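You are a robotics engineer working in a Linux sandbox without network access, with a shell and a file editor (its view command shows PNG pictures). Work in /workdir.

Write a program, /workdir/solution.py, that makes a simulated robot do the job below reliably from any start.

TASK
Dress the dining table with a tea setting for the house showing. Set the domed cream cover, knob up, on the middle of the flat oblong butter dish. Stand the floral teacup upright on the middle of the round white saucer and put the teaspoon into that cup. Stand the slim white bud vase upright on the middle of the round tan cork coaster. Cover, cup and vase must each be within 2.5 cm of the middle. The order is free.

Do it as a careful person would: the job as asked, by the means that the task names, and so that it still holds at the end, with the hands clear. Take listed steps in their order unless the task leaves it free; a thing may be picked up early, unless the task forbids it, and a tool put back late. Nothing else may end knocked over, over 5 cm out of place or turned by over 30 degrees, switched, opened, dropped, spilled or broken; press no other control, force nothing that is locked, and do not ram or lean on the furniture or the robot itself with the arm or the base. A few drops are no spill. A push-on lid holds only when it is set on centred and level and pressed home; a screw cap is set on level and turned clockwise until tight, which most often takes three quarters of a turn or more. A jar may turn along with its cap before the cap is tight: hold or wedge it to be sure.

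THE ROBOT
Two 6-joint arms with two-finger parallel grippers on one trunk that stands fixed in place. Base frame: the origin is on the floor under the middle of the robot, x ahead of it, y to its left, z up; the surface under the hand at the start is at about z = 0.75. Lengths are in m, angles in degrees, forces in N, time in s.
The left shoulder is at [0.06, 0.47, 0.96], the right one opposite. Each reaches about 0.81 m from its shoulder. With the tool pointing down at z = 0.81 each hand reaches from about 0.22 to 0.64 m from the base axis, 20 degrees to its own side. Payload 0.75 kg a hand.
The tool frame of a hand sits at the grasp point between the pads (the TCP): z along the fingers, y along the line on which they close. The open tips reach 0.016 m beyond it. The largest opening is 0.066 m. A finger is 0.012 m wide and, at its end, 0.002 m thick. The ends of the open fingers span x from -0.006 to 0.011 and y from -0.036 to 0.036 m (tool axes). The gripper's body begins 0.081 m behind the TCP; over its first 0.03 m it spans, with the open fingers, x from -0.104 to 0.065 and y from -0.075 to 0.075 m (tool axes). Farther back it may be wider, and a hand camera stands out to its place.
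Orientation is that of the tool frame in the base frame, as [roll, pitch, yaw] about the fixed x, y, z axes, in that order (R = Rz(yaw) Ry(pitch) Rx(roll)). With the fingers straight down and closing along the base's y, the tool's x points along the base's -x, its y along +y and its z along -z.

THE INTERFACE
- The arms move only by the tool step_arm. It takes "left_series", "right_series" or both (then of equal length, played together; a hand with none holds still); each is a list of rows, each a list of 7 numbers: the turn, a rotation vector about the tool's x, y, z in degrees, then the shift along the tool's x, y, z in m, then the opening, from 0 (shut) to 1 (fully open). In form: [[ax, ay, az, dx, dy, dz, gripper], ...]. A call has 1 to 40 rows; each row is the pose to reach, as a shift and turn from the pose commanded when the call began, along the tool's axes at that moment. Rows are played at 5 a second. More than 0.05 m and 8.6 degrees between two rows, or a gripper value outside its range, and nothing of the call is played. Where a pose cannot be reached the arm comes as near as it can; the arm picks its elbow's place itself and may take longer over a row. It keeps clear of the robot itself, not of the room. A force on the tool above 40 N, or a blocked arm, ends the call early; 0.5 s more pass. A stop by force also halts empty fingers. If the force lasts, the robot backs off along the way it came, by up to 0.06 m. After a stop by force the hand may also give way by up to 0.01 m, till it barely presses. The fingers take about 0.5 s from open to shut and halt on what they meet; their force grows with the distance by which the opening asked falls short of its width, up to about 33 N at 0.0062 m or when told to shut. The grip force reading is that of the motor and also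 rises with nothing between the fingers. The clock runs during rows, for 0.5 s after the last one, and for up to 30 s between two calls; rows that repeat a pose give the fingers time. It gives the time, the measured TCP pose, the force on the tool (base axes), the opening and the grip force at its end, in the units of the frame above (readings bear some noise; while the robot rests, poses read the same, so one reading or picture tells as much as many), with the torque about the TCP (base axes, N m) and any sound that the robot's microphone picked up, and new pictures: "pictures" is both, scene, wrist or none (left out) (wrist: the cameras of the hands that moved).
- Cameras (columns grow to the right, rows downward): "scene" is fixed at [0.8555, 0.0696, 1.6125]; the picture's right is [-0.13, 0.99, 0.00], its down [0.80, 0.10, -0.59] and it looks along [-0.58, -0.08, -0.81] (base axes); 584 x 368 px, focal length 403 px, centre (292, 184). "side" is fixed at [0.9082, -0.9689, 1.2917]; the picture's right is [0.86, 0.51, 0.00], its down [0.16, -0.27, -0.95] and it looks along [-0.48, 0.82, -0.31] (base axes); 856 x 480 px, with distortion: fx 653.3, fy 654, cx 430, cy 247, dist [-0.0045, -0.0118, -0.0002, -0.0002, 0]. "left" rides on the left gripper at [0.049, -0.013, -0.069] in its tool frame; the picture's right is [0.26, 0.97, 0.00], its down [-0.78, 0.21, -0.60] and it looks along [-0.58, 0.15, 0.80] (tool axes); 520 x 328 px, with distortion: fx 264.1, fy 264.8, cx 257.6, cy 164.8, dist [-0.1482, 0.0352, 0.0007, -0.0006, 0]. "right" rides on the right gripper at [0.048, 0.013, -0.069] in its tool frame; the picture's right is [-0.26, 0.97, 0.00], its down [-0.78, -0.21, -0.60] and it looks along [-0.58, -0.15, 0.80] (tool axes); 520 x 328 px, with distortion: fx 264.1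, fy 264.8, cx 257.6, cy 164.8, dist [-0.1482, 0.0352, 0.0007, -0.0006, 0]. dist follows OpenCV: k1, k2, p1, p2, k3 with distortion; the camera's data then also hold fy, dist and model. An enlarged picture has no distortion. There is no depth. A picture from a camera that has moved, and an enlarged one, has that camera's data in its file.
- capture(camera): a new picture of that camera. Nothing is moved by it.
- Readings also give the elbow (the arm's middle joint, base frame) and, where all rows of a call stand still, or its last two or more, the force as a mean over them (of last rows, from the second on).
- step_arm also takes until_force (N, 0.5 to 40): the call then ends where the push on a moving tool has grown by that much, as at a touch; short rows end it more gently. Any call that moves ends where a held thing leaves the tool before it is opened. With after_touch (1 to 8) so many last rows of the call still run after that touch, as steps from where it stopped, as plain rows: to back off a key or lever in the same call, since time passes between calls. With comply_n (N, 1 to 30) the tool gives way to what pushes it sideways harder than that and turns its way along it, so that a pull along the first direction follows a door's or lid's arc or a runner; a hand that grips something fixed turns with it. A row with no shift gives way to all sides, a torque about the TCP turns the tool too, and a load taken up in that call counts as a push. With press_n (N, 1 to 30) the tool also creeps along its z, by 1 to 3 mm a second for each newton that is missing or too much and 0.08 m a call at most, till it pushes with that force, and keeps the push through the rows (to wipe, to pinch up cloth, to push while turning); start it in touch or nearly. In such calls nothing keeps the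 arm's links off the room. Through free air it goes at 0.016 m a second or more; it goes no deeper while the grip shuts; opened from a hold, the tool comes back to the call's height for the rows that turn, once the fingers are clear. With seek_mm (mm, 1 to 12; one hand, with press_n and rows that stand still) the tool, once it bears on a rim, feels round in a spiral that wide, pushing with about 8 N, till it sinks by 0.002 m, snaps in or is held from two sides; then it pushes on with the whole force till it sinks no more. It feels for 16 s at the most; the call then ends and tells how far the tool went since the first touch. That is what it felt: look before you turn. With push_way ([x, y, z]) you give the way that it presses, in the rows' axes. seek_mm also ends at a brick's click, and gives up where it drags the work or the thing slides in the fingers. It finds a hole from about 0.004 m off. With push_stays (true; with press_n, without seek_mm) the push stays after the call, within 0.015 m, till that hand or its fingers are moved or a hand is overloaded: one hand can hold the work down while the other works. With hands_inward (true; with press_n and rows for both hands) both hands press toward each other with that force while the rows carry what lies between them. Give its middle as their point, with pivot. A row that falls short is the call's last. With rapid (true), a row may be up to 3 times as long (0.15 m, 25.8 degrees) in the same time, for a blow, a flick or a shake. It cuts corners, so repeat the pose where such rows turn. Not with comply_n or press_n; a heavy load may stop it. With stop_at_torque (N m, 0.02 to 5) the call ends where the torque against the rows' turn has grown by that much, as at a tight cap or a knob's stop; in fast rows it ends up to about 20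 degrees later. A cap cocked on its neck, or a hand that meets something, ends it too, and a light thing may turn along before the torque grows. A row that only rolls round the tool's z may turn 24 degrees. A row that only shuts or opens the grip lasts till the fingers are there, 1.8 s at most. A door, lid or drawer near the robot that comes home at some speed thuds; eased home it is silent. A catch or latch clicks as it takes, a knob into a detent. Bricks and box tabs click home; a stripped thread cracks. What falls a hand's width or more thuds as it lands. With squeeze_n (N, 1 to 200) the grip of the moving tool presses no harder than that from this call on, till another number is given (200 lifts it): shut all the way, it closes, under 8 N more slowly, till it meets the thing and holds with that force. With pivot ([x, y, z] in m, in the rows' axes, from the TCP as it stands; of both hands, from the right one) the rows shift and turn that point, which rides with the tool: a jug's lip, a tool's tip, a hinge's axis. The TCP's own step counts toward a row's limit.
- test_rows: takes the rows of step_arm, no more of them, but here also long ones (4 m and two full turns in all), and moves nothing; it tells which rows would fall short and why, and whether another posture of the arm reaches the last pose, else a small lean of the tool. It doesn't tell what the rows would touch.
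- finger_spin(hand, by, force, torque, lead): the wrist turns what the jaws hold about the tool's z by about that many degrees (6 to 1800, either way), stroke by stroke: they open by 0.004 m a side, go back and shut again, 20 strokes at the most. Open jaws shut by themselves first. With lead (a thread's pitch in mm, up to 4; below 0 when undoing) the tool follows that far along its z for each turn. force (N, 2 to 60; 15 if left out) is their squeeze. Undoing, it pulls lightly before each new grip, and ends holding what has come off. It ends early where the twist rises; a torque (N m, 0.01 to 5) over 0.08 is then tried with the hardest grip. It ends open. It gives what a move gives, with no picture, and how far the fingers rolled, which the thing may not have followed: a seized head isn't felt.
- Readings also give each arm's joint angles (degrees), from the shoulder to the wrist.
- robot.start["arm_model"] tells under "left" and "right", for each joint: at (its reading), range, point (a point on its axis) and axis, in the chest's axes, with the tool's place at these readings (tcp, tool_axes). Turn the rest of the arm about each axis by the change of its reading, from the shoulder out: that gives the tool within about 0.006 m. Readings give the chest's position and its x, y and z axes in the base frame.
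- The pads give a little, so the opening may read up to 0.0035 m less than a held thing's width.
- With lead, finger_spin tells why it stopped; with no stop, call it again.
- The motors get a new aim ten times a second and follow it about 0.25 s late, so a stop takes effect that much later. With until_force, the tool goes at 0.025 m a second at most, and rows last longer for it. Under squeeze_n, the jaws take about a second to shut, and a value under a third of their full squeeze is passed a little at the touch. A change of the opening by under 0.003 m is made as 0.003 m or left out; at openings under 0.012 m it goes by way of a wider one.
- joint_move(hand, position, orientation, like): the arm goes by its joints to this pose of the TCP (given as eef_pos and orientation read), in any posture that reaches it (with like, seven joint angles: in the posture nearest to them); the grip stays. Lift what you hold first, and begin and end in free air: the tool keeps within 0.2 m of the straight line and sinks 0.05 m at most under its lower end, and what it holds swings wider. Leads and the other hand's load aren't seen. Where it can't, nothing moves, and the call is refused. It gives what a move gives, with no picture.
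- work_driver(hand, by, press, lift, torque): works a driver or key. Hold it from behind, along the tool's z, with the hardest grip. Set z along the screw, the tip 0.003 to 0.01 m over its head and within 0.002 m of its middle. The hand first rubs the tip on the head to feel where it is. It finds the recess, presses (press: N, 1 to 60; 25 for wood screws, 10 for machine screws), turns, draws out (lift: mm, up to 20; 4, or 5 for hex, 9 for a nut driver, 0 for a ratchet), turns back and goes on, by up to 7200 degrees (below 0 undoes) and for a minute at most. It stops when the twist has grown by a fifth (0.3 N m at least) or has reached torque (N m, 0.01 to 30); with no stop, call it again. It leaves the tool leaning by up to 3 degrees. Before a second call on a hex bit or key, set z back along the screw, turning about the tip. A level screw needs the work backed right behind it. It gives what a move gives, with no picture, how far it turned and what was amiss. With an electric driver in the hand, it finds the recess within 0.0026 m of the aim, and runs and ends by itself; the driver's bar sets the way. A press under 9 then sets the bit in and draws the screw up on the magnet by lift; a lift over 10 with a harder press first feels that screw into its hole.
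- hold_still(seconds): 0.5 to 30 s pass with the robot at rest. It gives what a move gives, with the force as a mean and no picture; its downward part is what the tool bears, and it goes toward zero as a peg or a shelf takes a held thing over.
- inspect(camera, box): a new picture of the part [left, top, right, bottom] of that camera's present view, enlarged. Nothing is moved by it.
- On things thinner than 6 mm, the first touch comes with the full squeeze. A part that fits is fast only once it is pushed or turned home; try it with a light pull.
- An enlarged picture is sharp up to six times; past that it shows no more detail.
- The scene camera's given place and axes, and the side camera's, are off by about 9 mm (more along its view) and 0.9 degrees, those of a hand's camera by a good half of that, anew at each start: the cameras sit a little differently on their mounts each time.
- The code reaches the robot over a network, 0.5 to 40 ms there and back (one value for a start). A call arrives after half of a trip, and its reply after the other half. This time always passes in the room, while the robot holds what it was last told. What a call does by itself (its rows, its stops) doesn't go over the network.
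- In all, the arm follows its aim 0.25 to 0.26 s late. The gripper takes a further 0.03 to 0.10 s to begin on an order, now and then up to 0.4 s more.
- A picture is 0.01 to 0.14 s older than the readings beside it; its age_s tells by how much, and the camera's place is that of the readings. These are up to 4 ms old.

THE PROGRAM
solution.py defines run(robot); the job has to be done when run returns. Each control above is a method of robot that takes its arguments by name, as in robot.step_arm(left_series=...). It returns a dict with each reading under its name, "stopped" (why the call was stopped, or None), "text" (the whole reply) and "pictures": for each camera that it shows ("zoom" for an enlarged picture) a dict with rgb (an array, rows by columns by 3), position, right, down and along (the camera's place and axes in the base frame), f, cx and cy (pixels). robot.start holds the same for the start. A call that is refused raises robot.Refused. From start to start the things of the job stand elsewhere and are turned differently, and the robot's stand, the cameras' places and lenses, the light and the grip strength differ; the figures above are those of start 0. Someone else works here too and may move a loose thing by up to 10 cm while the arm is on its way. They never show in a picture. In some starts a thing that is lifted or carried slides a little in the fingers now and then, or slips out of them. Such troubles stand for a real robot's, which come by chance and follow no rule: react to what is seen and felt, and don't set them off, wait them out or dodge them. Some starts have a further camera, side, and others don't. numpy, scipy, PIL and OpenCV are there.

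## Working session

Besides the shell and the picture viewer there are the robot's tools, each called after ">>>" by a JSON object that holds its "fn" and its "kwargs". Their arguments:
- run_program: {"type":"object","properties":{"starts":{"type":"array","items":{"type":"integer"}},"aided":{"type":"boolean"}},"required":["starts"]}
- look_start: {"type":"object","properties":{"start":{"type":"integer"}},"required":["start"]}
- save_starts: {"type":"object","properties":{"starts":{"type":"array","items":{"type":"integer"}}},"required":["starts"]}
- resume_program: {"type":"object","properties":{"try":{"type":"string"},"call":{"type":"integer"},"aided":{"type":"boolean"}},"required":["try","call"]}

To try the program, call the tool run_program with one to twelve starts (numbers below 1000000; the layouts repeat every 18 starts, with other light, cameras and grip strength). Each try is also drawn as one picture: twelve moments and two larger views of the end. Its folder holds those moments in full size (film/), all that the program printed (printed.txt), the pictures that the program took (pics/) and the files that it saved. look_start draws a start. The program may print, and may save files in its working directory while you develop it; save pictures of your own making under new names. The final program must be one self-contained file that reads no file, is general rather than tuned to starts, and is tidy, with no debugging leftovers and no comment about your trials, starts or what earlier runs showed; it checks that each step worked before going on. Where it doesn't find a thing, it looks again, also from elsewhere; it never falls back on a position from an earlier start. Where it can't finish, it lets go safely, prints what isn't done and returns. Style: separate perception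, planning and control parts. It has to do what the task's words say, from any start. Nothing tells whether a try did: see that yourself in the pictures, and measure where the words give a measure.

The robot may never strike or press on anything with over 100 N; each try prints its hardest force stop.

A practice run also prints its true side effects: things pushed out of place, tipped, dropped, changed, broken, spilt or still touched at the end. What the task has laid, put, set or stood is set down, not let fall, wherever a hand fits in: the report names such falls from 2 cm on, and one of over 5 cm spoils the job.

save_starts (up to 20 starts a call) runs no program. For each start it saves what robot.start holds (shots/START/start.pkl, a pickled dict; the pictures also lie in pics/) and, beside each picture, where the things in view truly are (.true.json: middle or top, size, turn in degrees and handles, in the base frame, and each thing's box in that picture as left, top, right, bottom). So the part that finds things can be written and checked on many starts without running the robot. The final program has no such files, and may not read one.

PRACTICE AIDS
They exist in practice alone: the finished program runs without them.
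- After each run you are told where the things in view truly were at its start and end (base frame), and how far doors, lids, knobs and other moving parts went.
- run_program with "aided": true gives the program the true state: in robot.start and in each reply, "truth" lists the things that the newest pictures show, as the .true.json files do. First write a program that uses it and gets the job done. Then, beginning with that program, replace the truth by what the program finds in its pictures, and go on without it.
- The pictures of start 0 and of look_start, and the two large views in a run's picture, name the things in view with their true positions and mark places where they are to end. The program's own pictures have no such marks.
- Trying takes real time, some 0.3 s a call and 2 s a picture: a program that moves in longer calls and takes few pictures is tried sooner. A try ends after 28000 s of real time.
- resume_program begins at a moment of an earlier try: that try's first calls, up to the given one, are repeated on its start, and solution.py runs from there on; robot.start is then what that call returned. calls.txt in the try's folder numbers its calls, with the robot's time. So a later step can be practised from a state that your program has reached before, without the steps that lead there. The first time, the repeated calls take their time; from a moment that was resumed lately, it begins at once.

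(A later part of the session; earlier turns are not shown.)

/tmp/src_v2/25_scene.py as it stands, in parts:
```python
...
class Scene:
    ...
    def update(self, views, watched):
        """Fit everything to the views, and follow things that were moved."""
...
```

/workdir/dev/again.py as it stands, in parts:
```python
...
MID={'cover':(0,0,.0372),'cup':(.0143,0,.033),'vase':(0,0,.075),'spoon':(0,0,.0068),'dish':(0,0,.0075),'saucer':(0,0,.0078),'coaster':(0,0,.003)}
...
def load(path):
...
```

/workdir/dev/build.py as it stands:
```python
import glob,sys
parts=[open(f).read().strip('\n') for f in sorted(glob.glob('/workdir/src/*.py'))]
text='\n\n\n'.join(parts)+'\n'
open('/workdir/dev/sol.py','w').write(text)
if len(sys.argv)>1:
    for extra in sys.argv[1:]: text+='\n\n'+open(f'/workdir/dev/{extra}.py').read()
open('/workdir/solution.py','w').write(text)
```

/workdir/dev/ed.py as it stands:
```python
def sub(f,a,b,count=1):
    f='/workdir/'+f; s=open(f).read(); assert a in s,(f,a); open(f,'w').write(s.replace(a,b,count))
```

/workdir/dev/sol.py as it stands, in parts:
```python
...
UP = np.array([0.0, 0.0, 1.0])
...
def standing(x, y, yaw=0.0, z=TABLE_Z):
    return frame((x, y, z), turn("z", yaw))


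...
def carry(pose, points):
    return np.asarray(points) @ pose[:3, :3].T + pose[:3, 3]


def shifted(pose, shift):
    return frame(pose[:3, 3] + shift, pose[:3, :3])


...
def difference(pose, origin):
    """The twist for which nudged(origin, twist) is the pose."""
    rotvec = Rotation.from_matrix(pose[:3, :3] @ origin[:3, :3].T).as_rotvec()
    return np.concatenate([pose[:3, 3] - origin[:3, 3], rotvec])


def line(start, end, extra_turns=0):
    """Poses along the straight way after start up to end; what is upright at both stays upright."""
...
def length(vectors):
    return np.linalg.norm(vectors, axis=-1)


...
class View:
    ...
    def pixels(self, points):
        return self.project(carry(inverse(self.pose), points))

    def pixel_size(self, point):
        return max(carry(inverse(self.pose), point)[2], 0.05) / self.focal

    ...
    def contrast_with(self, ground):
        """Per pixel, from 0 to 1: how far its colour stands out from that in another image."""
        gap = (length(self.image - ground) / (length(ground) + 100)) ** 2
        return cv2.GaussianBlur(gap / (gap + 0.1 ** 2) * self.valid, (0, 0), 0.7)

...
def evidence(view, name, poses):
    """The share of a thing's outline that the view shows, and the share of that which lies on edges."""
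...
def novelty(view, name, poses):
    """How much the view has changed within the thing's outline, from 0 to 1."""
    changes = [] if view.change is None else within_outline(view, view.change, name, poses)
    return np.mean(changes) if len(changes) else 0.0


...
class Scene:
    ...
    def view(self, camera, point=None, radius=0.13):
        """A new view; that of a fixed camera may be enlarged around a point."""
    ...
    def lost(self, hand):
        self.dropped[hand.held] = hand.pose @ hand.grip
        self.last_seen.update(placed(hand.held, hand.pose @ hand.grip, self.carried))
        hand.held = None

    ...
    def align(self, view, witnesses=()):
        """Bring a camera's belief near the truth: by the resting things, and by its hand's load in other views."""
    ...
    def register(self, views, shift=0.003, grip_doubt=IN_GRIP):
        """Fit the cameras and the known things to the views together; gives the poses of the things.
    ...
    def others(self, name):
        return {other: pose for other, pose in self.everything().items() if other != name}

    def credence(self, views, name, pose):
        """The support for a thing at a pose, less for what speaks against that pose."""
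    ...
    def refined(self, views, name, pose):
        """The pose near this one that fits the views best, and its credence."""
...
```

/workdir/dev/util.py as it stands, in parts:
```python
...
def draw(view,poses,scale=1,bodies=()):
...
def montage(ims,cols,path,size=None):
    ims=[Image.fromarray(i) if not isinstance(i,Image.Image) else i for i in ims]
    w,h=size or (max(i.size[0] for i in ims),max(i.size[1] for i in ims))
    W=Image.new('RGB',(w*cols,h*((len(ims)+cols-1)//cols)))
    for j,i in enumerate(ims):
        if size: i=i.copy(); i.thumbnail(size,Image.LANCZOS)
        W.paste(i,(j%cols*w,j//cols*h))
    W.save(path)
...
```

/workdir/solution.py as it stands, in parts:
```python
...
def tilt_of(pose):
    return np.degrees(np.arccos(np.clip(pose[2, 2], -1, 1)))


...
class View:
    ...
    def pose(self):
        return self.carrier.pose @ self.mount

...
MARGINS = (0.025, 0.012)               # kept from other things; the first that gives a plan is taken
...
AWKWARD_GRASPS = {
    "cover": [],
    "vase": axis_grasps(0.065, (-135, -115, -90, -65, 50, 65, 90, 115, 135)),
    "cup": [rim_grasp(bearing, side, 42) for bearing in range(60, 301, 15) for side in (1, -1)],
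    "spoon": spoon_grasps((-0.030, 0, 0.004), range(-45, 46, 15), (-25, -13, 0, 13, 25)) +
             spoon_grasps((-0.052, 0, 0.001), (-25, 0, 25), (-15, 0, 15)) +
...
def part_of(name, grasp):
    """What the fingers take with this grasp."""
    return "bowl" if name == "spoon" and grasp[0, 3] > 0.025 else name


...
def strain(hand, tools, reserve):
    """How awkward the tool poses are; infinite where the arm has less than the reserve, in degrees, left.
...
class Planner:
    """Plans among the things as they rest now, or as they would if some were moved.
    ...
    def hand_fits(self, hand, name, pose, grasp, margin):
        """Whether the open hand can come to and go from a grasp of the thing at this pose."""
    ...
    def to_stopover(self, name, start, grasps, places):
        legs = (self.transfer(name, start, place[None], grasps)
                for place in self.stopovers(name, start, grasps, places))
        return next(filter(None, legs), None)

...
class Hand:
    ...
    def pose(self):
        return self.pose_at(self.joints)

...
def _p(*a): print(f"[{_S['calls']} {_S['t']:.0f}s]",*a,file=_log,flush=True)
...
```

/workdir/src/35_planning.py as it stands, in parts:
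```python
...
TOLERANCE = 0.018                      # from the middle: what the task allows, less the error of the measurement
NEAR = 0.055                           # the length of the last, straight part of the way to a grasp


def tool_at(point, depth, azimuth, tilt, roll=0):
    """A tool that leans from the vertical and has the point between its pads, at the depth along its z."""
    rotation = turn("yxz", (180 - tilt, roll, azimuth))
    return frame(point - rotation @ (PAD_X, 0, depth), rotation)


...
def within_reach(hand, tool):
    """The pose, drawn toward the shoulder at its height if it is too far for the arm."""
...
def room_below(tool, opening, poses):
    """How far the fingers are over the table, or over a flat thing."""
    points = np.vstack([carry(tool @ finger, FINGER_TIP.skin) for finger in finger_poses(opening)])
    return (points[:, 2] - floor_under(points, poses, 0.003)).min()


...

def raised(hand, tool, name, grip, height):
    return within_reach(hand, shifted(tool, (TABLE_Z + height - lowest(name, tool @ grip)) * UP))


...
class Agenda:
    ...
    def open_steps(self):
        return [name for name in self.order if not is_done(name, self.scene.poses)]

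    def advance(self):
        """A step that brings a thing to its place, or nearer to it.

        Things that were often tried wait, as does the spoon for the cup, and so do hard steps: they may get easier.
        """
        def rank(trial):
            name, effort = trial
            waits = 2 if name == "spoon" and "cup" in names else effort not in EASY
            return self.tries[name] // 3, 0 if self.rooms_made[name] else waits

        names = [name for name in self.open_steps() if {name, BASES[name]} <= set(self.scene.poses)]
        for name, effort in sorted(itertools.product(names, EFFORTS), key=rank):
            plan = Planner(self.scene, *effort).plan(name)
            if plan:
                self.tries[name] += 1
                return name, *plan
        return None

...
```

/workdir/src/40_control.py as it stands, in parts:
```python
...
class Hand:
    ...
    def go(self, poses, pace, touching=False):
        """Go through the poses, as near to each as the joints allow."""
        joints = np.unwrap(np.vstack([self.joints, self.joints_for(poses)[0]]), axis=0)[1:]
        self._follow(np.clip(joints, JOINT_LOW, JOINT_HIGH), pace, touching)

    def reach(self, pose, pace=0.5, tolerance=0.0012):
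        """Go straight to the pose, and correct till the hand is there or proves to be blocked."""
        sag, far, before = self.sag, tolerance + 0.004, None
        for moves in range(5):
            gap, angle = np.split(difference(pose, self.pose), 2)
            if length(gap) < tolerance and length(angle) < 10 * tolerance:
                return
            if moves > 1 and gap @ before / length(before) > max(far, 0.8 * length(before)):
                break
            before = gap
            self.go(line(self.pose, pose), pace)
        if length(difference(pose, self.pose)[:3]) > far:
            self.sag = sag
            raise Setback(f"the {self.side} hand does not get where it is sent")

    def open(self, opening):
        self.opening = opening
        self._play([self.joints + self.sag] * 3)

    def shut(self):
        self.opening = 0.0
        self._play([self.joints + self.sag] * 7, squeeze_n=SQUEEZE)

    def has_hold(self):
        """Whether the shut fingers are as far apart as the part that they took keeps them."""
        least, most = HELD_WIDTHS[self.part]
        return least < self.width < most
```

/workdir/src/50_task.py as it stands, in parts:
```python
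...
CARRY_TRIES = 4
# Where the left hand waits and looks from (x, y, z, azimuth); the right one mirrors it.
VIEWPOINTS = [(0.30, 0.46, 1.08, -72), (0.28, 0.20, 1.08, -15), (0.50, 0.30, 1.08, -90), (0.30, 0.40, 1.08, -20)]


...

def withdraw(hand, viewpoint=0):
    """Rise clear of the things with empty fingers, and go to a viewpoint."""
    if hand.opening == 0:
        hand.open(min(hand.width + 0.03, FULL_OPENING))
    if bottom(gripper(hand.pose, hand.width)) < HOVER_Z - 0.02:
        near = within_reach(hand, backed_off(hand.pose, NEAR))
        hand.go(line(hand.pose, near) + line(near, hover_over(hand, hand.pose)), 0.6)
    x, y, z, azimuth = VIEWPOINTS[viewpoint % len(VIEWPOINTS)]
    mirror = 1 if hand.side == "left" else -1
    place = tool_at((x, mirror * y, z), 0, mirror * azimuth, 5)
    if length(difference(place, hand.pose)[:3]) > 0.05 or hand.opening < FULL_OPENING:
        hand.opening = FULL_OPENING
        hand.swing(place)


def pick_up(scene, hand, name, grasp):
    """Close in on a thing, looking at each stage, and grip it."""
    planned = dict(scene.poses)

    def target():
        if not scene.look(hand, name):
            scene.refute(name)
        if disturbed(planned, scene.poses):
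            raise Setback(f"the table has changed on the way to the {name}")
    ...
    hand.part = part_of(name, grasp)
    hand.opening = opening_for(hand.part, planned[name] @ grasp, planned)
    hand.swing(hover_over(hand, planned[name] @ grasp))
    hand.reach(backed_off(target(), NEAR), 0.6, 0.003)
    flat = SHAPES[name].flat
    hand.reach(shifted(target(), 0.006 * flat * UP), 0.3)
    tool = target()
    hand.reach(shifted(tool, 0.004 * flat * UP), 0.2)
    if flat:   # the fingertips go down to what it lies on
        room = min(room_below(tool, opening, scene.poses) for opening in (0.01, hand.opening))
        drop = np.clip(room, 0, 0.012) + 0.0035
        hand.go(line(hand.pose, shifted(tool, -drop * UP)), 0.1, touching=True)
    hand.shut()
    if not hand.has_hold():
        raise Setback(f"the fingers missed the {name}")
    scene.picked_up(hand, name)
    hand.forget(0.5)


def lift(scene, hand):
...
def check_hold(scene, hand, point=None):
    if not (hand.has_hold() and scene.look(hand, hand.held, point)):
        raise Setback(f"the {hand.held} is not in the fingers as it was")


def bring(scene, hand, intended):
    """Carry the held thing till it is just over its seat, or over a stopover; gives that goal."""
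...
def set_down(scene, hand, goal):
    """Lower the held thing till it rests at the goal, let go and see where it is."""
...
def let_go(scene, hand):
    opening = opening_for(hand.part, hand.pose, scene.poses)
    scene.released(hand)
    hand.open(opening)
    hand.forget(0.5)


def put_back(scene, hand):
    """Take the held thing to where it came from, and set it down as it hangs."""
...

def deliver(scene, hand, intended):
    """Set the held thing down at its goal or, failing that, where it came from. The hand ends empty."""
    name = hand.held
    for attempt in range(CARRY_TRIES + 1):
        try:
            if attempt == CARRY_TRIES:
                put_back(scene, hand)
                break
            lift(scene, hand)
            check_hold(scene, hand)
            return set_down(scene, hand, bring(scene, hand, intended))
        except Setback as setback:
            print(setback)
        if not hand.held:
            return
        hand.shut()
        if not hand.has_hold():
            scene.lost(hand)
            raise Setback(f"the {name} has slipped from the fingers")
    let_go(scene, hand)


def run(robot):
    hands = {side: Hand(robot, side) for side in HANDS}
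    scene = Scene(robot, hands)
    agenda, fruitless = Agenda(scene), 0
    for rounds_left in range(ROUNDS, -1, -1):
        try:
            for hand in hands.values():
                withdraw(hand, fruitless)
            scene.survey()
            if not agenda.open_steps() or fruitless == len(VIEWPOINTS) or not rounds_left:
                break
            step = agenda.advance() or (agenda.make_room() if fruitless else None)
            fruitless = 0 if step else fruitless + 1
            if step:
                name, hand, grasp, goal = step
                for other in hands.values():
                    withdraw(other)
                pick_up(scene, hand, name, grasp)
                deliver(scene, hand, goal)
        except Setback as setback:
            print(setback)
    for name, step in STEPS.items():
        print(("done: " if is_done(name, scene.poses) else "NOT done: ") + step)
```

```bash
cd /workdir && export OMP_NUM_THREADS=1 && python3 - <<'E'
import sys; sys.path.insert(0,'dev')
from ed import sub
sub('src/40_control.py','''        """Go straight to the pose, and correct till the hand is there or proves to be blocked."""
        sag, far, before = self.sag, tolerance + 0.004, None
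        for moves in range(5):
            gap, angle = np.split(difference(pose, self.pose), 2)
            if length(gap) < tolerance and length(angle) < 10 * tolerance:
                return
            if moves > 1 and gap @ before / length(before) > max(far, 0.8 * length(before)):
                break
            before = gap
            self.go(line(self.pose, pose), pace)
''','''        """Go straight to the pose, and correct till the hand is there or proves to rest on something."""
        sag, far, heights = self.sag, tolerance + 0.004, []
        for _ in range(5):
            miss = difference(pose, self.pose)
            if length(miss[:3]) < tolerance and length(miss[3:]) < 10 * tolerance:
                return
            heights.append(-miss[2])
            if len(heights) > 2 and heights[-2] > far and heights[-1] > max(far, 0.8 * heights[-2]):
                break
            self.go(line(self.pose, pose), pace)
''')
s=open('src/50_task.py').read()
a=s.index('def deliver('); b=s.index('def run(')
s=s[:a]+'''def deliver(scene, hand, intended):
    """Set the held thing down at its goal or, failing that, where it came from. The hand ends empty."""
    for attempt in range(CARRY_TRIES + 1):
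        try:
            if attempt:
                hand.shut()
            if not hand.has_hold():
                print(f"the {hand.held} has slipped from the fingers")
                scene.lost(hand)
            elif attempt < CARRY_TRIES:
                lift(scene, hand)
                check_hold(scene, hand)
                set_down(scene, hand, bring(scene, hand, intended))
            else:
                put_back(scene, hand)
        except Setback as setback:
            print(setback)
        if not hand.held:
            return
    let_go(scene, hand)


'''+s[b:]
open('src/50_task.py','w').write(s)
E
python3 dev/build.py x_debug; cat dev/t_plan.py; tail -5 /tmp/a4.txt /tmp/b4.txt | cut -c1-250
```

```text
from util import *
import sol,os
sol.true_mount=lambda p,m,o:m
np.set_printoptions(suppress=True,precision=2,linewidth=200)
def simulate(s,poses):
    r=type('R',(),{'start':shot(s)}); hands={h:Hand(r,h) for h in HANDS}; sc=Scene(r,hands); sc.poses=poses
    sc.table_points=np.vstack([carry(pose, 0.8 * SHAPES[name].corners)[:, :2] for name, pose in layout(s).items()]+[carry(pose, 0.8 * SHAPES[name].corners)[:, :2] for name, pose in poses.items()])
    out=f'{s:2d}'; ag=Agenda(sc); ag.order=os.environ['ORDER'].split(',') if os.environ.get('ORDER') else ag.order
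    for leg in range(10):
        if not ag.open_steps(): break
        t=time.time(); st=ag.advance(); room=not st; st=st or ag.make_room()
        if not st: out+=f' | NONE {ag.open_steps()} {time.time()-t:.0f}s'; break
        name,hand,g,goal=st; tl=lambda T:round(180-tilt_of(T)); a,b=sc.poses[name]@g,goal@g
        bend=np.degrees(hand.joints_for([a,b])[0][:,2])
        awk=not any(np.allclose(g,x) for x in GRASPS[name])
        out+=f" | {'ASIDE ' if room else ''}{name[:3]}{'*' if awk else ''} {hand.side[0]} t{tl(a)}/{tl(b)} b{bend[0]:.0f}/{bend[1]:.0f} p{np.degrees(hand.joints_for([a,b])[0][:,4].min()):.0f}"+(f' {time.time()-t:.0f}s' if time.time()-t>3 else '')+(f' via' if is_stopover(name,goal) else '')
        if os.environ.get('PATHS'):
            sc.overview=type('O',(),{'image':None})(); keep=hand.joints,sc.poses; hand.joints=hand.joints_for(a)[0]; sc.picked_up(hand,name); path=Planner(sc).safest_path(hand,goal)
            out+=f" H{max(lowest(name,T@hand.grip)-TABLE_Z for T in path)*100:.0f} B{np.degrees(hand.joints_for(path)[0][:,2].min()):.0f}"; hand.held=None; hand.joints,sc.poses=keep
        if name=='spoon' and not is_stopover(name,goal): goal=shifted(goal,-0.003*UP)
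        sc.poses={**sc.poses,**placed(name,goal,riders(name,sc.poses))}
    else: out+=' | NONE loop'
    return out
def free(name,pose,poses):
    others={k:v for k,v in poses.items() if k!=name}
    return Room(others,FLOORS if name in('spoon',) else ()).clears(bodies_of(name,pose),0.002) and 0.3<pose[0,3]<0.72
def scenario(kind,seed):
    rng=np.random.default_rng(seed); s=seed%18; poses=layout(s)
    def seat(n): S=seats(n,poses); poses[n]=S[np.argmin([angle_between(x,poses[n]) for x in S])]
    while True:
        if kind=='moved':
            name=list(BASES)[rng.integers(4)] if rng.random()<0.75 else list(FLOORS)[rng.integers(3)]
            a=rng.uniform(0,6.3); pose=shifted(poses[name],rng.uniform(0.05,0.1)*np.array([np.cos(a),np.sin(a),0]))
            if (inset(Room(poses,[name]).points,carry(pose,SHAPES[name].corners))<-0.01).all() and 0.3<pose[0,3]<0.72: break
        else:
            name=kind; seat('cover'); seat('cup')
            p=poses[name][:2,3]+rng.random()*(poses[BASES[name]][:2,3]-poses[name][:2,3])+rng.normal(0,0.03 if name=='spoon' else 0.06,2)
            pose=settled(name,standing(*p,rng.uniform(0,360))@RESTS[name][rng.integers(2) if name=='spoon' else 1],poses)
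            if free(name,pose,poses) and not in_cup(pose,poses) and (name!='spoon' or apart(pose,poses['cup'])>0.04): break
    poses[name]=pose
    if kind=='vase': poses['spoon']=poses['cup']@spoon_in_cup(180,0,True)
    return s,poses,f'{kind} {seed} {name} {pose[:2,3]} y{yaw_of(pose@inverse(RESTS[name][-1] if tilt_of(pose)>45 else np.eye(4))):.0f} t{tilt_of(pose):.0f}:'
if __name__=='__main__':
    for k in range(int(sys.argv[2]),int(sys.argv[3])):
        s,poses,text=(k,layout(k),'') if sys.argv[1]=='plain' else scenario(sys.argv[1],k)
        print(text,simulate(s,poses),flush=True)tail: option used in invalid context -- 5
```

```bash
cd /workdir && export OMP_NUM_THREADS=1 && sed -i "s/{'\*' if awk else ''} {hand/{'BOWL' if part_of(name,g)=='bowl' else '*' if awk else ''} {hand/" dev/t_plan.py && (timeout 550 python3 dev/t_plan.py spoon 0 120 > /tmp/sp.txt 2>&1 &) ; (timeout 200 python3 dev/t_plan.py plain 0 18; timeout 340 python3 dev/t_plan.py moved 0 100) > /tmp/pm.txt 2>&1; sleep 20; for f in /tmp/pm.txt /tmp/sp.txt; do echo $f lines $(wc -l < $f) bowl $(grep -c BOWL $f) none $(grep -c NONE $f) aside $(grep -c ASIDE $f); grep "BOWL\|NONE" $f | cut -c1-200 | head -14; done
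```

```text
/tmp/pm.txt lines 118 bowl 0 none 0 aside 0
/tmp/sp.txt lines 120 bowl 8 none 0 aside 2
spoon 0 spoon [0.35 0.  ] y-165 t7:  0 | vas r t0/0 b57/92 p61 | spoBOWL l t7/0 b59/99 p41 via | spo l t20/25 b54/66 p40
spoon 14 spoon [ 0.32 -0.  ] y-50 t9: 14 | vas r t15/15 b46/100 p43 | spoBOWL r t10/10 b58/42 p65 via | spo r t10/35 b47/46 p52
spoon 27 spoon [ 0.42 -0.06] y-50 t2:  9 | vas r t15/15 b46/93 p45 | spoBOWL r t2/0 b56/78 p51 via | spo r t10/55 b83/47 p53
spoon 39 spoon [0.36 0.  ] y-141 t7:  3 | vas r t0/0 b71/101 p58 | spoBOWL r t9/10 b72/71 p47 via | spo r t0/45 b73/49 p46
spoon 80 spoon [ 0.36 -0.07] y-147 t19:  8 | vas r t15/15 b60/107 p40 | spoBOWL r t9/10 b89/98 p40 via | spo r t10/35 b68/70 p39
spoon 97 spoon [ 0.39 -0.08] y-8 t164:  7 | vas r t15/15 b60/100 p42 | spoBOWL r t12/0 b39/91 p45 4s via | spo r t10/31 b83/70 p37
spoon 106 spoon [ 0.36 -0.04] y-131 t0: 16 | vas r t0/0 b68/96 p60 | spoBOWL r t0/0 b75/65 p53 via | spo r t10/35 b54/49 p50
spoon 108 spoon [0.36 0.09] y81 t8:  0 | vas r t0/0 b57/92 p61 | spoBOWL l t8/0 b81/99 p41 via | spo l t20/25 b54/66 p40
```

```bash
cd /workdir && cat > dev/x_bowl.py <<'E'
# ---------------------------------------------------------------- one bowl grasp after the own drop (dev only)
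_DROPS.update(spoon=1,cup=0,cover=0); _B={'left':1}
_all=Planner.all_grasps; _plan=Planner.plan
def _pn(self,name):
    if name=='spoon' and not _DROPS['spoon'] and _B['left']:
        G=np.array([g for g in AWKWARD_GRASPS['spoon'] if part_of('spoon',g)=='bowl']); pose=self.poses[name]; gr={}
        for h in self.scene.hands.values():
            c=G[np.isfinite(strain(h,pose@G,self.take_reserve))]; gr[h]=c[[self.hand_fits(h,name,pose,g,MARGINS[-1]) for g in c]]
        places=self.places(name,pose); places=places[length(places[:,:2,3]-pose[:2,3])>0.05]
        r=self.to_stopover(name,pose,gr,places)
        if r: _B['left']-=1; _p('BOWL plan',r[0].side,np.round(r[2][:3,3]*1e3),'tilt',tilt_of(pose)); return r
    return _plan(self,name)
Planner.plan=_pn
E
python3 dev/build.py x_debug x_drop x_bowl && tail -3 solution.py
```

```text
        if r: _B['left']-=1; _p('BOWL plan',r[0].side,np.round(r[2][:3,3]*1e3),'tilt',tilt_of(pose)); return r
    return _plan(self,name)
Planner.plan=_pn
```

>>> {"fn": "run_program", "kwargs": {"starts": [0,3,5,9,12,16], "aided": true}}

```text
start 0: the program ran to its end; ended at 338 s after 181 calls; force stops 0; side effects: none; picture: runs/029_start0/film.png
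truly, at the start (base frame, m): butter dish lid middle [0.555, 0.227, 0.787], turned 90.0 degrees; butter dish top [0.576, -0.008, 0.756], turned 94.0 degrees; floral teacup middle [0.325, 0.196, 0.783], turned 0.0 degrees; saucer top [0.39, 0.047, 0.755], turned 0.0 degrees; teaspoon middle [0.337, -0.064, 0.757], turned 5.0 degrees; bud vase middle [0.516, -0.227, 0.825], turned -13.0 degrees; coaster top [0.358, -0.203, 0.756], turned 74.0 degrees; coaster middle [0.358, -0.203, 0.753], turned 74.0 degrees; gold-rimmed saucer middle [0.39, 0.047, 0.759], turned 0.0 degrees; butter dish middle [0.576, -0.008, 0.758], turned 94.0 degrees
truly, at the end (base frame, m): butter dish lid middle [0.578, -0.009, 0.794], turned 93.0 degrees; floral teacup middle [0.4, 0.046, 0.788], turned 0.0 degrees; saucer top [0.39, 0.047, 0.755], turned 0.0 degrees; teaspoon middle [0.386, 0.016, 0.811], turned 88.0 degrees; bud vase middle [0.356, -0.204, 0.831], turned -12.0 degrees; coaster top [0.358, -0.203, 0.756], turned 74.0 degrees; coaster middle [0.358, -0.203, 0.753], turned 74.0 degrees
own drop of the spoon
the spoon has slipped from the fingers
done: set the cover on the butter dish
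done: stand the cup on the saucer
done: put the spoon into the cup
done: stand the vase on the coaster
end: cover 2 cup 4 spoon 33 vase 2
looks 38 cpu 111

start 3: the program ran to its end; ended at 360 s after 194 calls; force stops 0; side effects: none; picture: runs/029_start3/film.png
truly, at the start (base frame, m): butter dish lid middle [0.529, 0.281, 0.787], turned 90.0 degrees; butter dish top [0.54, 0.031, 0.756], turned 90.0 degrees; floral teacup middle [0.329, 0.23, 0.783], turned 0.0 degrees; saucer top [0.378, 0.059, 0.755], turned -3.0 degrees; teaspoon middle [0.37, -0.049, 0.757], turned 0.0 degrees; bud vase middle [0.472, -0.234, 0.825], turned -177.0 degrees; coaster top [0.27, -0.177, 0.756], turned 97.0 degrees; coaster middle [0.27, -0.177, 0.753], turned 97.0 degrees; gold-rimmed saucer middle [0.378, 0.059, 0.759], turned -3.0 degrees; butter dish middle [0.54, 0.031, 0.758], turned 90.0 degrees
truly, at the end (base frame, m): butter dish lid middle [0.543, 0.029, 0.794], turned 90.0 degrees; floral teacup middle [0.387, 0.057, 0.788], turned -7.0 degrees; saucer top [0.378, 0.059, 0.755], turned -3.0 degrees; teaspoon middle [0.374, 0.088, 0.81], turned -94.0 degrees; bud vase middle [0.268, -0.177, 0.831], turned -173.0 degrees; coaster top [0.27, -0.177, 0.756], turned 96.0 degrees; coaster middle [0.27, -0.177, 0.753], turned 96.0 degrees
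the table has changed on the way to the cover
own drop of the spoon
the spoon has slipped from the fingers
done: set the cover on the butter dish
done: stand the cup on the saucer
done: put the spoon into the cup
done: stand the vase on the coaster
end: cover 4 cup 5 spoon 34 vase 2
looks 41 cpu 116

start 5: the program ran to its end; ended at 723 s after 334 calls; force stops 0; side effects: none; picture: runs/029_start5/film.png
truly, at the start (base frame, m): butter dish lid middle [0.537, 0.227, 0.787], turned 90.0 degrees; butter dish top [0.568, -0.087, 0.756], turned 98.0 degrees; floral teacup middle [0.378, 0.209, 0.783], turned 0.0 degrees; saucer top [0.327, 0.008, 0.755], turned 141.0 degrees; teaspoon middle [0.37, -0.152, 0.757], turned 0.0 degrees; bud vase middle [0.519, -0.273, 0.825], turned 120.0 degrees; coaster top [0.311, -0.293, 0.756], turned -179.0 degrees; gold-rimmed saucer middle [0.327, 0.008, 0.759], turned 141.0 degrees; coaster middle [0.311, -0.293, 0.753], turned -179.0 degrees; butter dish middle [0.568, -0.087, 0.758], turned 98.0 degrees
truly, at the end (base frame, m): butter dish lid middle [0.571, -0.084, 0.794], turned 98.0 degrees; floral teacup middle [0.338, 0.009, 0.788], turned 1.0 degrees; saucer top [0.327, 0.008, 0.755], turned 141.0 degrees; teaspoon middle [0.26, -0.065, 0.756], turned -21.0 degrees; bud vase middle [0.311, -0.293, 0.831], turned 121.0 degrees; coaster top [0.311, -0.293, 0.756], turned -179.0 degrees; coaster middle [0.311, -0.293, 0.753], turned -179.0 degrees
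own drop of the spoon
the spoon has slipped from the fingers
the table has changed on the way to the spoon
done: set the cover on the butter dish
done: stand the cup on the saucer
NOT done: put the spoon into the cup
done: stand the vase on the coaster
end: cover 4 cup 3 spoon 108 vase 0
looks 46 cpu 454

start 9: the program ran to its end; ended at 486 s after 241 calls; force stops 0; side effects: none; picture: runs/029_start9/film.png
truly, at the start (base frame, m): butter dish lid middle [0.705, 0.13, 0.787], turned 90.0 degrees; butter dish top [0.59, -0.042, 0.756], turned 90.0 degrees; floral teacup middle [0.428, 0.163, 0.783], turned 0.0 degrees; saucer top [0.44, -0.012, 0.755], turned 0.0 degrees; teaspoon middle [0.321, -0.168, 0.757], turned 109.0 degrees; bud vase middle [0.587, -0.192, 0.825], turned 31.0 degrees; coaster top [0.444, -0.235, 0.756], turned 34.0 degrees; coaster middle [0.444, -0.235, 0.753], turned 34.0 degrees; gold-rimmed saucer middle [0.44, -0.012, 0.759], turned 0.0 degrees; butter dish middle [0.59, -0.042, 0.758], turned 90.0 degrees
truly, at the end (base frame, m): butter dish lid middle [0.593, -0.041, 0.794], turned 90.0 degrees; floral teacup middle [0.445, -0.017, 0.788], turned -1.0 degrees; saucer top [0.44, -0.012, 0.755], turned 0.0 degrees; teaspoon middle [0.453, 0.004, 0.811], turned -141.0 degrees; bud vase middle [0.443, -0.236, 0.831], turned 32.0 degrees; coaster top [0.444, -0.235, 0.756], turned 34.0 degrees; coaster middle [0.444, -0.235, 0.753], turned 34.0 degrees
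own drop of the spoon
the spoon has slipped from the fingers
done: set the cover on the butter dish
done: stand the cup on the saucer
done: put the spoon into the cup
done: stand the vase on the coaster
end: cover 3 cup 10 spoon 22 vase 1
looks 46 cpu 202

start 12: the program ran to its end; ended at 440 s after 248 calls; force stops 0; side effects: none; picture: runs/029_start12/film.png
truly, at the start (base frame, m): butter dish lid middle [0.54, 0.31, 0.787], turned 90.0 degrees; butter dish top [0.582, 0.119, 0.756], turned 83.0 degrees; floral teacup middle [0.331, 0.404, 0.783], turned 0.0 degrees; saucer top [0.39, 0.156, 0.755], turned 0.0 degrees; teaspoon middle [0.331, 0.035, 0.757], turned -179.0 degrees; bud vase middle [0.565, -0.044, 0.825], turned -167.0 degrees; coaster top [0.362, -0.072, 0.756], turned 150.0 degrees; coaster middle [0.362, -0.072, 0.753], turned 150.0 degrees; gold-rimmed saucer middle [0.39, 0.156, 0.759], turned 0.0 degrees; butter dish middle [0.582, 0.119, 0.758], turned 83.0 degrees
truly, at the end (base frame, m): butter dish lid middle [0.59, 0.119, 0.794], turned 83.0 degrees; floral teacup middle [0.399, 0.153, 0.788], turned 1.0 degrees; saucer top [0.39, 0.156, 0.755], turned 0.0 degrees; teaspoon middle [0.392, 0.182, 0.81], turned -103.0 degrees; bud vase middle [0.361, -0.07, 0.831], turned -164.0 degrees; coaster top [0.362, -0.072, 0.756], turned 150.0 degrees
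the left arm did not finish a move: stopped in row 7 (left hand): the held thing left the tool; the commanded pose is now the measured one
the cover has slipped from the fingers
own drop of the spoon
the left arm did not finish a move: row 1 steps farther than a row can; nothing moved
the spoon has slipped from the fingers
the fingers missed the spoon
done: set the cover on the butter dish
done: stand the cup on the saucer
done: put the spoon into the cup
done: stand the vase on the coaster
end: cover 5 cup 6 spoon 30 vase 2
looks 46 cpu 124

start 16: the program ran to its end; ended at 406 s after 227 calls; force stops 0; side effects: none; picture: runs/029_start16/film.png
truly, at the start (base frame, m): butter dish lid middle [0.525, 0.286, 0.787], turned 90.0 degrees; butter dish top [0.532, 0.003, 0.756], turned 95.0 degrees; floral teacup middle [0.314, 0.343, 0.783], turned 0.0 degrees; saucer top [0.339, 0.06, 0.755], turned 0.0 degrees; teaspoon middle [0.319, -0.05, 0.757], turned 0.0 degrees; bud vase middle [0.496, -0.257, 0.825], turned -82.0 degrees; coaster top [0.347, -0.217, 0.756], turned 33.0 degrees; gold-rimmed saucer middle [0.339, 0.06, 0.759], turned 0.0 degrees; coaster middle [0.347, -0.217, 0.753], turned 33.0 degrees; butter dish middle [0.532, 0.003, 0.758], turned 95.0 degrees
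truly, at the end (base frame, m): butter dish lid middle [0.538, 0.004, 0.794], turned 95.0 degrees; floral teacup middle [0.349, 0.06, 0.788], turned -2.0 degrees; saucer top [0.339, 0.06, 0.755], turned 0.0 degrees; teaspoon middle [0.321, 0.087, 0.811], turned -59.0 degrees; bud vase middle [0.345, -0.219, 0.831], turned -86.0 degrees; coaster top [0.347, -0.217, 0.756], turned 33.0 degrees; coaster middle [0.347, -0.217, 0.753], turned 33.0 degrees
own drop of the spoon
the left arm did not finish a move: row 1 steps farther than a row can; nothing moved
the spoon has slipped from the fingers
done: set the cover on the butter dish
done: stand the cup on the saucer
done: put the spoon into the cup
done: stand the vase on the coaster
end: cover 5 cup 4 spoon 39 vase 3
looks 46 cpu 120
```

```bash
cd /workdir; for s in 0 3 9 12 16; do echo == $s; grep -A40 "BOWL plan" runs/029_start$s/log.txt | grep "BOWL\|shut\|SETBACK\|deliver\|open w" | cut -c1-120 | head -6; done; echo == 5; grep -A200 DROPPED runs/029_start5/log.txt | grep "DROPPED\|BOWL\|shut\|SETBACK\|deliver\|LOOK\|err \|MOVED\|plan spoon [lr]\|aside" | cut -c1-170 | head -50
```

```text
== 0
== 3
== 9
[122 214s] BOWL plan right [ 350. -100.  750.] tilt 9.14853420990882e-05
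[137 251s] shut width 27.6 z 765.4 tips -0.7 sag [ 0.1  0.2  0.2  0.1 -0.1  0.1] cpu 0.0
[150 275s] open width 44.5 z 765.2 cpu 0.0
[152 275s] deliver ok cpu 10.2
== 12
[127 219s] BOWL plan left [425. 250. 750.] tilt 9.328429472953488e-05
[150 269s] shut width 7.2 z 769.4 tips 3.4 sag [-0.1  0.1 -0.3 -0.1  0.3 -0. ] cpu 0.0
[150 269s] SETBACK in pick_up the fingers missed the spoon
[151 270s] open width 37.2 z 769.5 cpu 0.0
[183 330s] shut width 6.3 z 765.6 tips -0.4 sag [-0.1  0.5  0.4  0.  -0.1 -0.3] cpu 0.0
== 16
[110 201s] BOWL plan right [375. -75. 750.] tilt 2.6917575343993236e-05
[124 238s] shut width 27.4 z 764.4 tips -1.7 sag [ 0.  -0.1 -0.3 -0.2 -0.   0. ] cpu 0.0
[139 257s] open width 43.4 z 765.3 cpu 0.0
[141 257s] deliver ok cpu 3.6
== 5
[165 273s] DROPPED spoon from 0.081 [283.  -53.6 855.2]
[165 273s] SETBACK in bring own drop of the spoon
[165 273s] deliver ok cpu 2.5
[190 282s] LOOK 30 dis:92/95/91/86 sau:82/97/95/95 vas:87/89/87/89 coa:93/91/98/85 cov:76/93/90/92 cup:77/82/77/85 spo:55/-/-/-
[190 282s]     err [-0.6  6.5  0. ] spo[-16.6 204.5   2.2]t18
[193 362s] LOOK 31 dis:96/93 sau:81/- vas:87/96 coa:93/- cov:77/60 cup:77/- spo:57/-
[193 362s]     err [-0.7  7.1  0. ] spo[-16.5 203.8   2.2]t18
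[197 366s] LOOK 32 dis:96/94 sau:81/- vas:87/97 coa:93/- cov:79/56 cup:77/- spo:56/-
[197 366s]     err [-0.5  7.2  0. ] spo[-16.8 203.8   2.2]t18
[203 374s] LOOK 33 dis:97/97 sau:82/- vas:85/94 coa:93/- cov:79/81 cup:78/- spo:57/-
[203 374s]     err [-0.5  7.6  0. ] spo[-16.7 203.3   2.2]t18
[205 378s] shut width 28.5 z 881.6 tips 115.5 sag [-0.   1.1  0.5 -0.5 -0.2  0.1] cpu 0.0
[206 380s] MOVED vase [0.519, -0.273, 0.825] -> [0.517, -0.275, 0.861] yaw 120.0 120.0 tilt 1
[208 380s] LOOK 34 dis:97/96 sau:82/- coa:93/- cov:78/- cup:78/- spo:57/- vas:85/93
[208 380s]     err [-0.5  7.8 -0. ] sau[ 0.3 -2.8 -1.2] spo[-16.7 203.2   2.2]t18 vas[ 0.   0.5 -0.3]t1
[211 388s] LOOK 35 dis:-/97 sau:-/- coa:87/96 cov:-/59 cup:91/- spo:-/- vas:95/93
[211 388s]     err [-0.2  6.6 -0. ] cov[-3.  -1.   0.7] spo[-17.  204.4   2.2]t18 vas[ 0.1  0.  -0.8]t1
[216 393s] LOOK 36 dis:-/96 sau:-/- coa:87/96 cov:-/68 cup:92/- spo:-/- vas:89/93
[216 393s]     err [-0.4  6.6 -0. ] spo[-16.8 204.3   2.2]t18
[223 401s] LOOK 37 dis:-/96 sau:-/- coa:83/96 cov:-/74 cup:91/- spo:-/- vas:90/94
[223 401s]     err [-0.2  7.5 -0. ] cov[-3.1 -0.7  0.2] spo[-17.  203.5   2.2]t18
[223 401s] deliver ok cpu 3.8
[232 407s] LOOK 38 dis:95/94/95 sau:83/98/94 coa:85/81/96 cov:78/88/88 cup:78/84/79 spo:54/-/- vas:82/78/83
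[232 407s]     err [-0.4  7.7  0. ] spo[-16.9 203.3   2.2]t18
[232 407s] plan spoon left goal [324. -11. 822.] tilt 42 q [-50.  40.  72. -54.  46.  80.] cpu 0.2
[236 427s] LOOK 39 dis:96/- sau:84/91 coa:84/76 cov:77/- cup:77/86 spo:54/48 vas:81/87
[236 427s]     err [-0.1  7.7  0. ] spo[-17.9 199.1   2.7]t18
[239 435s] LOOK 40 dis:96/- sau:84/93 coa:85/- cov:77/- cup:78/80 spo:55/44 vas:81/-
[239 435s]     err [-0.1  7.7  0. ] spo[-18.9 200.1   2.2]t18
[246 447s] LOOK 41 dis:96/- sau:78/93 coa:86/- cov:79/- cup:79/- spo:53/31 vas:82/-
[246 447s]     err [-0.1  7.7  0. ] spo[-21.3 216.1   0.8]t18
[246 447s] SETBACK in pick_up the table has changed on the way to the spoon
[275 462s] LOOK 42 dis:95/96/91/87 sau:82/97/94/90 coa:82/76/93/73 cov:73/92/88/93 cup:77/85/79/83 vas:82/83/79/90
[275 462s]     err [-0.7  7.1 -0. ] 
[308 535s] LOOK 43 dis:96/-/88/86 sau:79/93/96/92 coa:80/-/92/75 cov:71/-/85/91 cup:76/83/77/83 vas:83/-/88/90 spo:66/-/-/-
[308 535s]     err [-1.   6.8 -0. ] spo[ -25.8 -145.5    1.2]t18
[308 535s] aside vase right goal [ 450. -125.  750.] tilt 0 q [41. 40. 56. -1. 75.  8.] cpu 0.6
[308 535s] aside vase right goal [ 450. -125.  750.] tilt 0 q [41. 40. 56. -1. 75.  8.] cpu 0.5
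[308 535s] aside vase right goal [ 450. -125.  750.] tilt 0 q [41. 40. 56. -1. 75.  8.] cpu 0.9
[308 535s] aside vase right goal [ 450. -125.  750.] tilt 0 q [41. 40. 56. -1. 75.  8.] cpu 1.0
[316 639s] LOOK 44 dis:95/94/94 sau:81/-/94 coa:78/85/95 cov:77/86/89 cup:77/-/85 vas:84/84/- spo:72/-/33
[316 639s]     err [-0.6  7.1  0. ] spo[ -26.3 -157.8    1.2]t18
[316 639s] aside vase right goal [ 450. -125.  750.] tilt 0 q [41. 41. 56. -1. 75.  7.] cpu 0.5
[316 639s] aside vase right goal [ 450. -125.  750.] tilt 0 q [41. 41. 56. -1. 75.  7.] cpu 0.5
[316 639s] aside vase right goal [ 450. -125.  750.] tilt 0 q [41. 41. 56. -1. 75.  7.] cpu 0.9
[316 639s] aside vase right goal [ 450. -125.  750.] tilt 0 q [41. 41. 56. -1. 75.  7.] cpu 0.9
[325 679s] LOOK 45 dis:97/-/97 sau:84/92/97 coa:83/-/98 cov:79/-/- cup:79/73/64 vas:81/-/83 spo:71/-/-
[325 679s]     err [-0.6  7.5  0. ] spo[ -26.2 -158.2    1.2]t18
[325 679s] aside vase right goal [ 450. -150.  750.] tilt 0 q [39. 45. 63. -1. 72.  5.] cpu 0.5
[325 679s] aside vase right goal [ 450. -150.  750.] tilt 0 q [39. 45. 63. -1. 72.  5.] cpu 0.6
```

```bash
cd /workdir && export OMP_NUM_THREADS=1 && cat > /tmp/t5.py <<'E'
import sys; sys.path.insert(0,'/workdir/dev')
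from again import *
ims=[]
for n in (30,43,45):
    sc,d,args=load(f'/workdir/runs/029_start5/state{n}.pkl'); tr=d['truth']; others=sc.others('spoon'); sc.poses.pop('spoon',None)
    g=np.median([carry(others[k],MID[k])-tr[k]['centre'] for k in others],0)*[1,1,0]
    T=standing(*(np.array(tr['spoon']['centre'])+g)[:2],tr['spoon']['yaw']); print(tr['spoon'],sc.last_seen['spoon'][:3,3]*1e3)
    sc.overview=sc.view('scene'); sc.overview.change=sc.overview.contrast_with(sc.before_spoon)
    views=[sc.overview,sc.view('left'),sc.view('right')]+([sc.view('side')] if 'side' in sc.fixed else [])
    for v in views: sc.align(v)
    sc.poses=sc.register(views,0.02); P={**sc.poses,'spoon':T}
    print(n,np.round([evidence(v,'spoon',P) for v in views],2).tolist(),'nov',novelty(sc.overview,'spoon',P),'cred',sc.credence(views,'spoon',T),sc.refined(views,'spoon',T)[1])
    for v in (views+[views[0]])[:4]:
        k=int(np.clip(v.pixel_size(T[:3,3])/0.0005,1,6)); im=draw(v,{'spoon':T},k); c=(v.pixels(T[None,:3,3])[0]*k).astype(int)
        ims.append(Image.fromarray((255*(im/255.)**0.7).astype(np.uint8)).crop((c[0]-190,c[1]-130,c[0]+190,c[1]+130)))
montage(ims,4,'/tmp/a.png')
E
python3 /tmp/t5.py
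```

```text
{'name': 'teaspoon', 'centre': [0.26, -0.065, 0.756], 'size': [0.14, 0.029, 0.014], 'yaw': -21.0, 'tilt': 18, 'foot_top_z': [0.745, 0.768], 'handles': [[0.242, -0.059, 0.756]]} [283.  -53.6 855.2]
30 [[0.29, 0.6], [0.0, 0.0], [0.44, 0.44], [1.0, 0.42]] nov 0.42646426 cred 0.4757414913182279 0.519007825602689
{'name': 'teaspoon', 'centre': [0.26, -0.065, 0.756], 'size': [0.14, 0.029, 0.014], 'yaw': -21.0, 'tilt': 18, 'foot_top_z': [0.745, 0.768], 'handles': [[0.242, -0.059, 0.756]]} [238.6 159.5 763.6]
43 [[0.29, 0.52], [0.28, 0.52], [0.23, 0.5], [1.0, 0.44]] nov 0.4231566 cred 0.4899093458725738 0.5272478637991103
{'name': 'teaspoon', 'centre': [0.26, -0.065, 0.756], 'size': [0.14, 0.029, 0.014], 'yaw': -21.0, 'tilt': 18, 'foot_top_z': [0.745, 0.768], 'handles': [[0.242, -0.059, 0.756]]} [ 233.1 -215.7  750.4]
45 [[0.29, 0.56], [0.0, 0.0], [0.36, 0.37]] nov 0.44381762 cred 0.35864310877620587 0.5354623568682281
```

View /tmp/a.png

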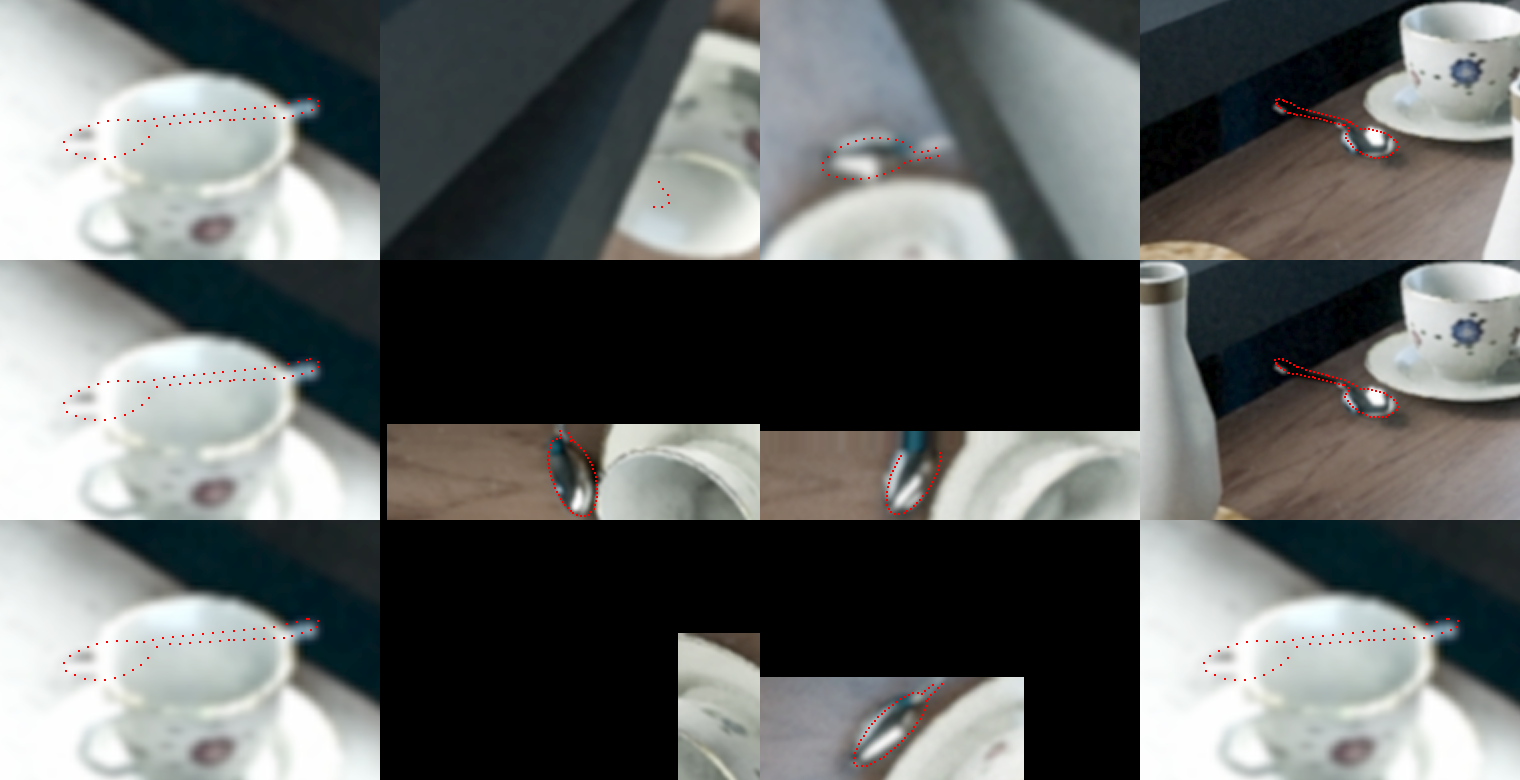

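```bash
cd /workdir && export OMP_NUM_THREADS=1 && cp -r src /tmp/src_v8 && python3 - <<'E'
import sys; sys.path.insert(0,'dev')
from ed import sub
T='src/50_task.py'; P='src/35_planning.py'
sub(T,'''# Where the left hand waits and looks from (x, y, z, azimuth); the right one mirrors it.
VIEWPOINTS = [(0.30, 0.46, 1.08, -72), (0.28, 0.20, 1.08, -15), (0.50, 0.30, 1.08, -90), (0.30, 0.40, 1.08, -20)]
''','')
sub(P,'''NEAR = 0.055                           # the length of the last, straight part of the way to a grasp
''','''NEAR = 0.055                           # the length of the last, straight part of the way to a grasp
# Where the left hand looks from (x, y, z, azimuth); the right one mirrors it. They wait at the first.
VIEWPOINTS = [(0.30, 0.46, 1.08, -72), (0.28, 0.20, 1.08, -15), (0.50, 0.30, 1.08, -90), (0.30, 0.40, 1.08, -20)]
''')
sub(P,'''def raised(hand,''','''def viewpoint(hand, number=0):
    x, y, z, azimuth = VIEWPOINTS[number % len(VIEWPOINTS)]
    mirror = 1 if hand.side == "left" else -1
    return tool_at((x, mirror * y, z), 0, mirror * azimuth, 5)


def viewpoint_over(hand, spot):
    """A pose over everything, from which the hand's camera sees all that lies around a spot."""
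    x, y, _ = spot[:3, 3] - hand.arm.shoulder
    azimuth = np.degrees(np.arctan2(y, x))
    return within_reach(hand, tool_at(carry(standing(*spot[:2, 3], azimuth), (-0.11, 0, 0.25)), 0, azimuth, 5))


def raised(hand,''')
sub(P,'''    def advance(self):''','''    def viewpoints(self, number):
        """Where each hand looks from. At the first look, the nearer one goes to where a thing was dropped."""
        places = {hand: viewpoint(hand, number) for hand in self.scene.hands.values()}
        spots = [self.scene.dropped[name] for name in self.open_steps() if name in self.scene.dropped]
        if spots and not number:
            hand = self.scene.hands["left" if spots[0][1, 3] > 0 else "right"]
            places[hand] = viewpoint_over(hand, spots[0])
        return places

    def advance(self):''')
sub(T,'''def withdraw(hand, viewpoint=0):
    """Rise clear of the things with empty fingers, and go to a viewpoint."""''','''def withdraw(hand, place):
    """Rise clear of the things with empty fingers, and go to a place over them."""''')
sub(T,'''    x, y, z, azimuth = VIEWPOINTS[viewpoint % len(VIEWPOINTS)]
    mirror = 1 if hand.side == "left" else -1
    place = tool_at((x, mirror * y, z), 0, mirror * azimuth, 5)
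''','')
sub(T,'''            for hand in hands.values():
                withdraw(hand, fruitless)
''','''            for hand in hands.values():
                withdraw(hand, viewpoint(hand, fruitless))
            for hand, place in agenda.viewpoints(fruitless).items():
                withdraw(hand, place)
''')
sub(T,'withdraw(other)','withdraw(other, viewpoint(other))')
sub(T,'''    if flat:   # the fingertips go down to what it lies on
        room = min(room_below(tool, opening, scene.poses) for opening in (0.01, hand.opening))
        drop = np.clip(room, 0, 0.012) + 0.0035
        hand.go(line(hand.pose, shifted(tool, -drop * UP)), 0.1, touching=True)
''','''    if flat:
        touch_down(hand, tool, scene.poses)
''')
sub(T,'''def pick_up(''','''def touch_down(hand, tool, poses):
    """Lower the fingertips to what lies under the tool pose; once more if friction has held them back."""
    room = min(room_below(tool, opening, poses) for opening in (0.01, hand.opening))
    floor = shifted(tool, -np.clip(room, 0, 0.012) * UP)
    for depth in (0.0035, 0.007):
        hand.go(line(hand.pose, shifted(floor, -depth * UP)), 0.1, touching=True)
        if hand.pose[2, 3] < floor[2, 3] + 0.002:
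            break


def pick_up(''')
E
sed -n '/^def run/,$p' src/50_task.py
```

```text
def run(robot):
    hands = {side: Hand(robot, side) for side in HANDS}
    scene = Scene(robot, hands)
    agenda, fruitless = Agenda(scene), 0
    for rounds_left in range(ROUNDS, -1, -1):
        try:
            for hand in hands.values():
                withdraw(hand, viewpoint(hand, fruitless))
            for hand, place in agenda.viewpoints(fruitless).items():
                withdraw(hand, place)
            scene.survey()
            if not agenda.open_steps() or fruitless == len(VIEWPOINTS) or not rounds_left:
                break
            step = agenda.advance() or (agenda.make_room() if fruitless else None)
            fruitless = 0 if step else fruitless + 1
            if step:
                name, hand, grasp, goal = step
                for other in hands.values():
                    withdraw(other, viewpoint(other))
                pick_up(scene, hand, name, grasp)
                deliver(scene, hand, goal)
        except Setback as setback:
            print(setback)
    for name, step in STEPS.items():
        print(("done: " if is_done(name, scene.poses) else "NOT done: ") + step)
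```

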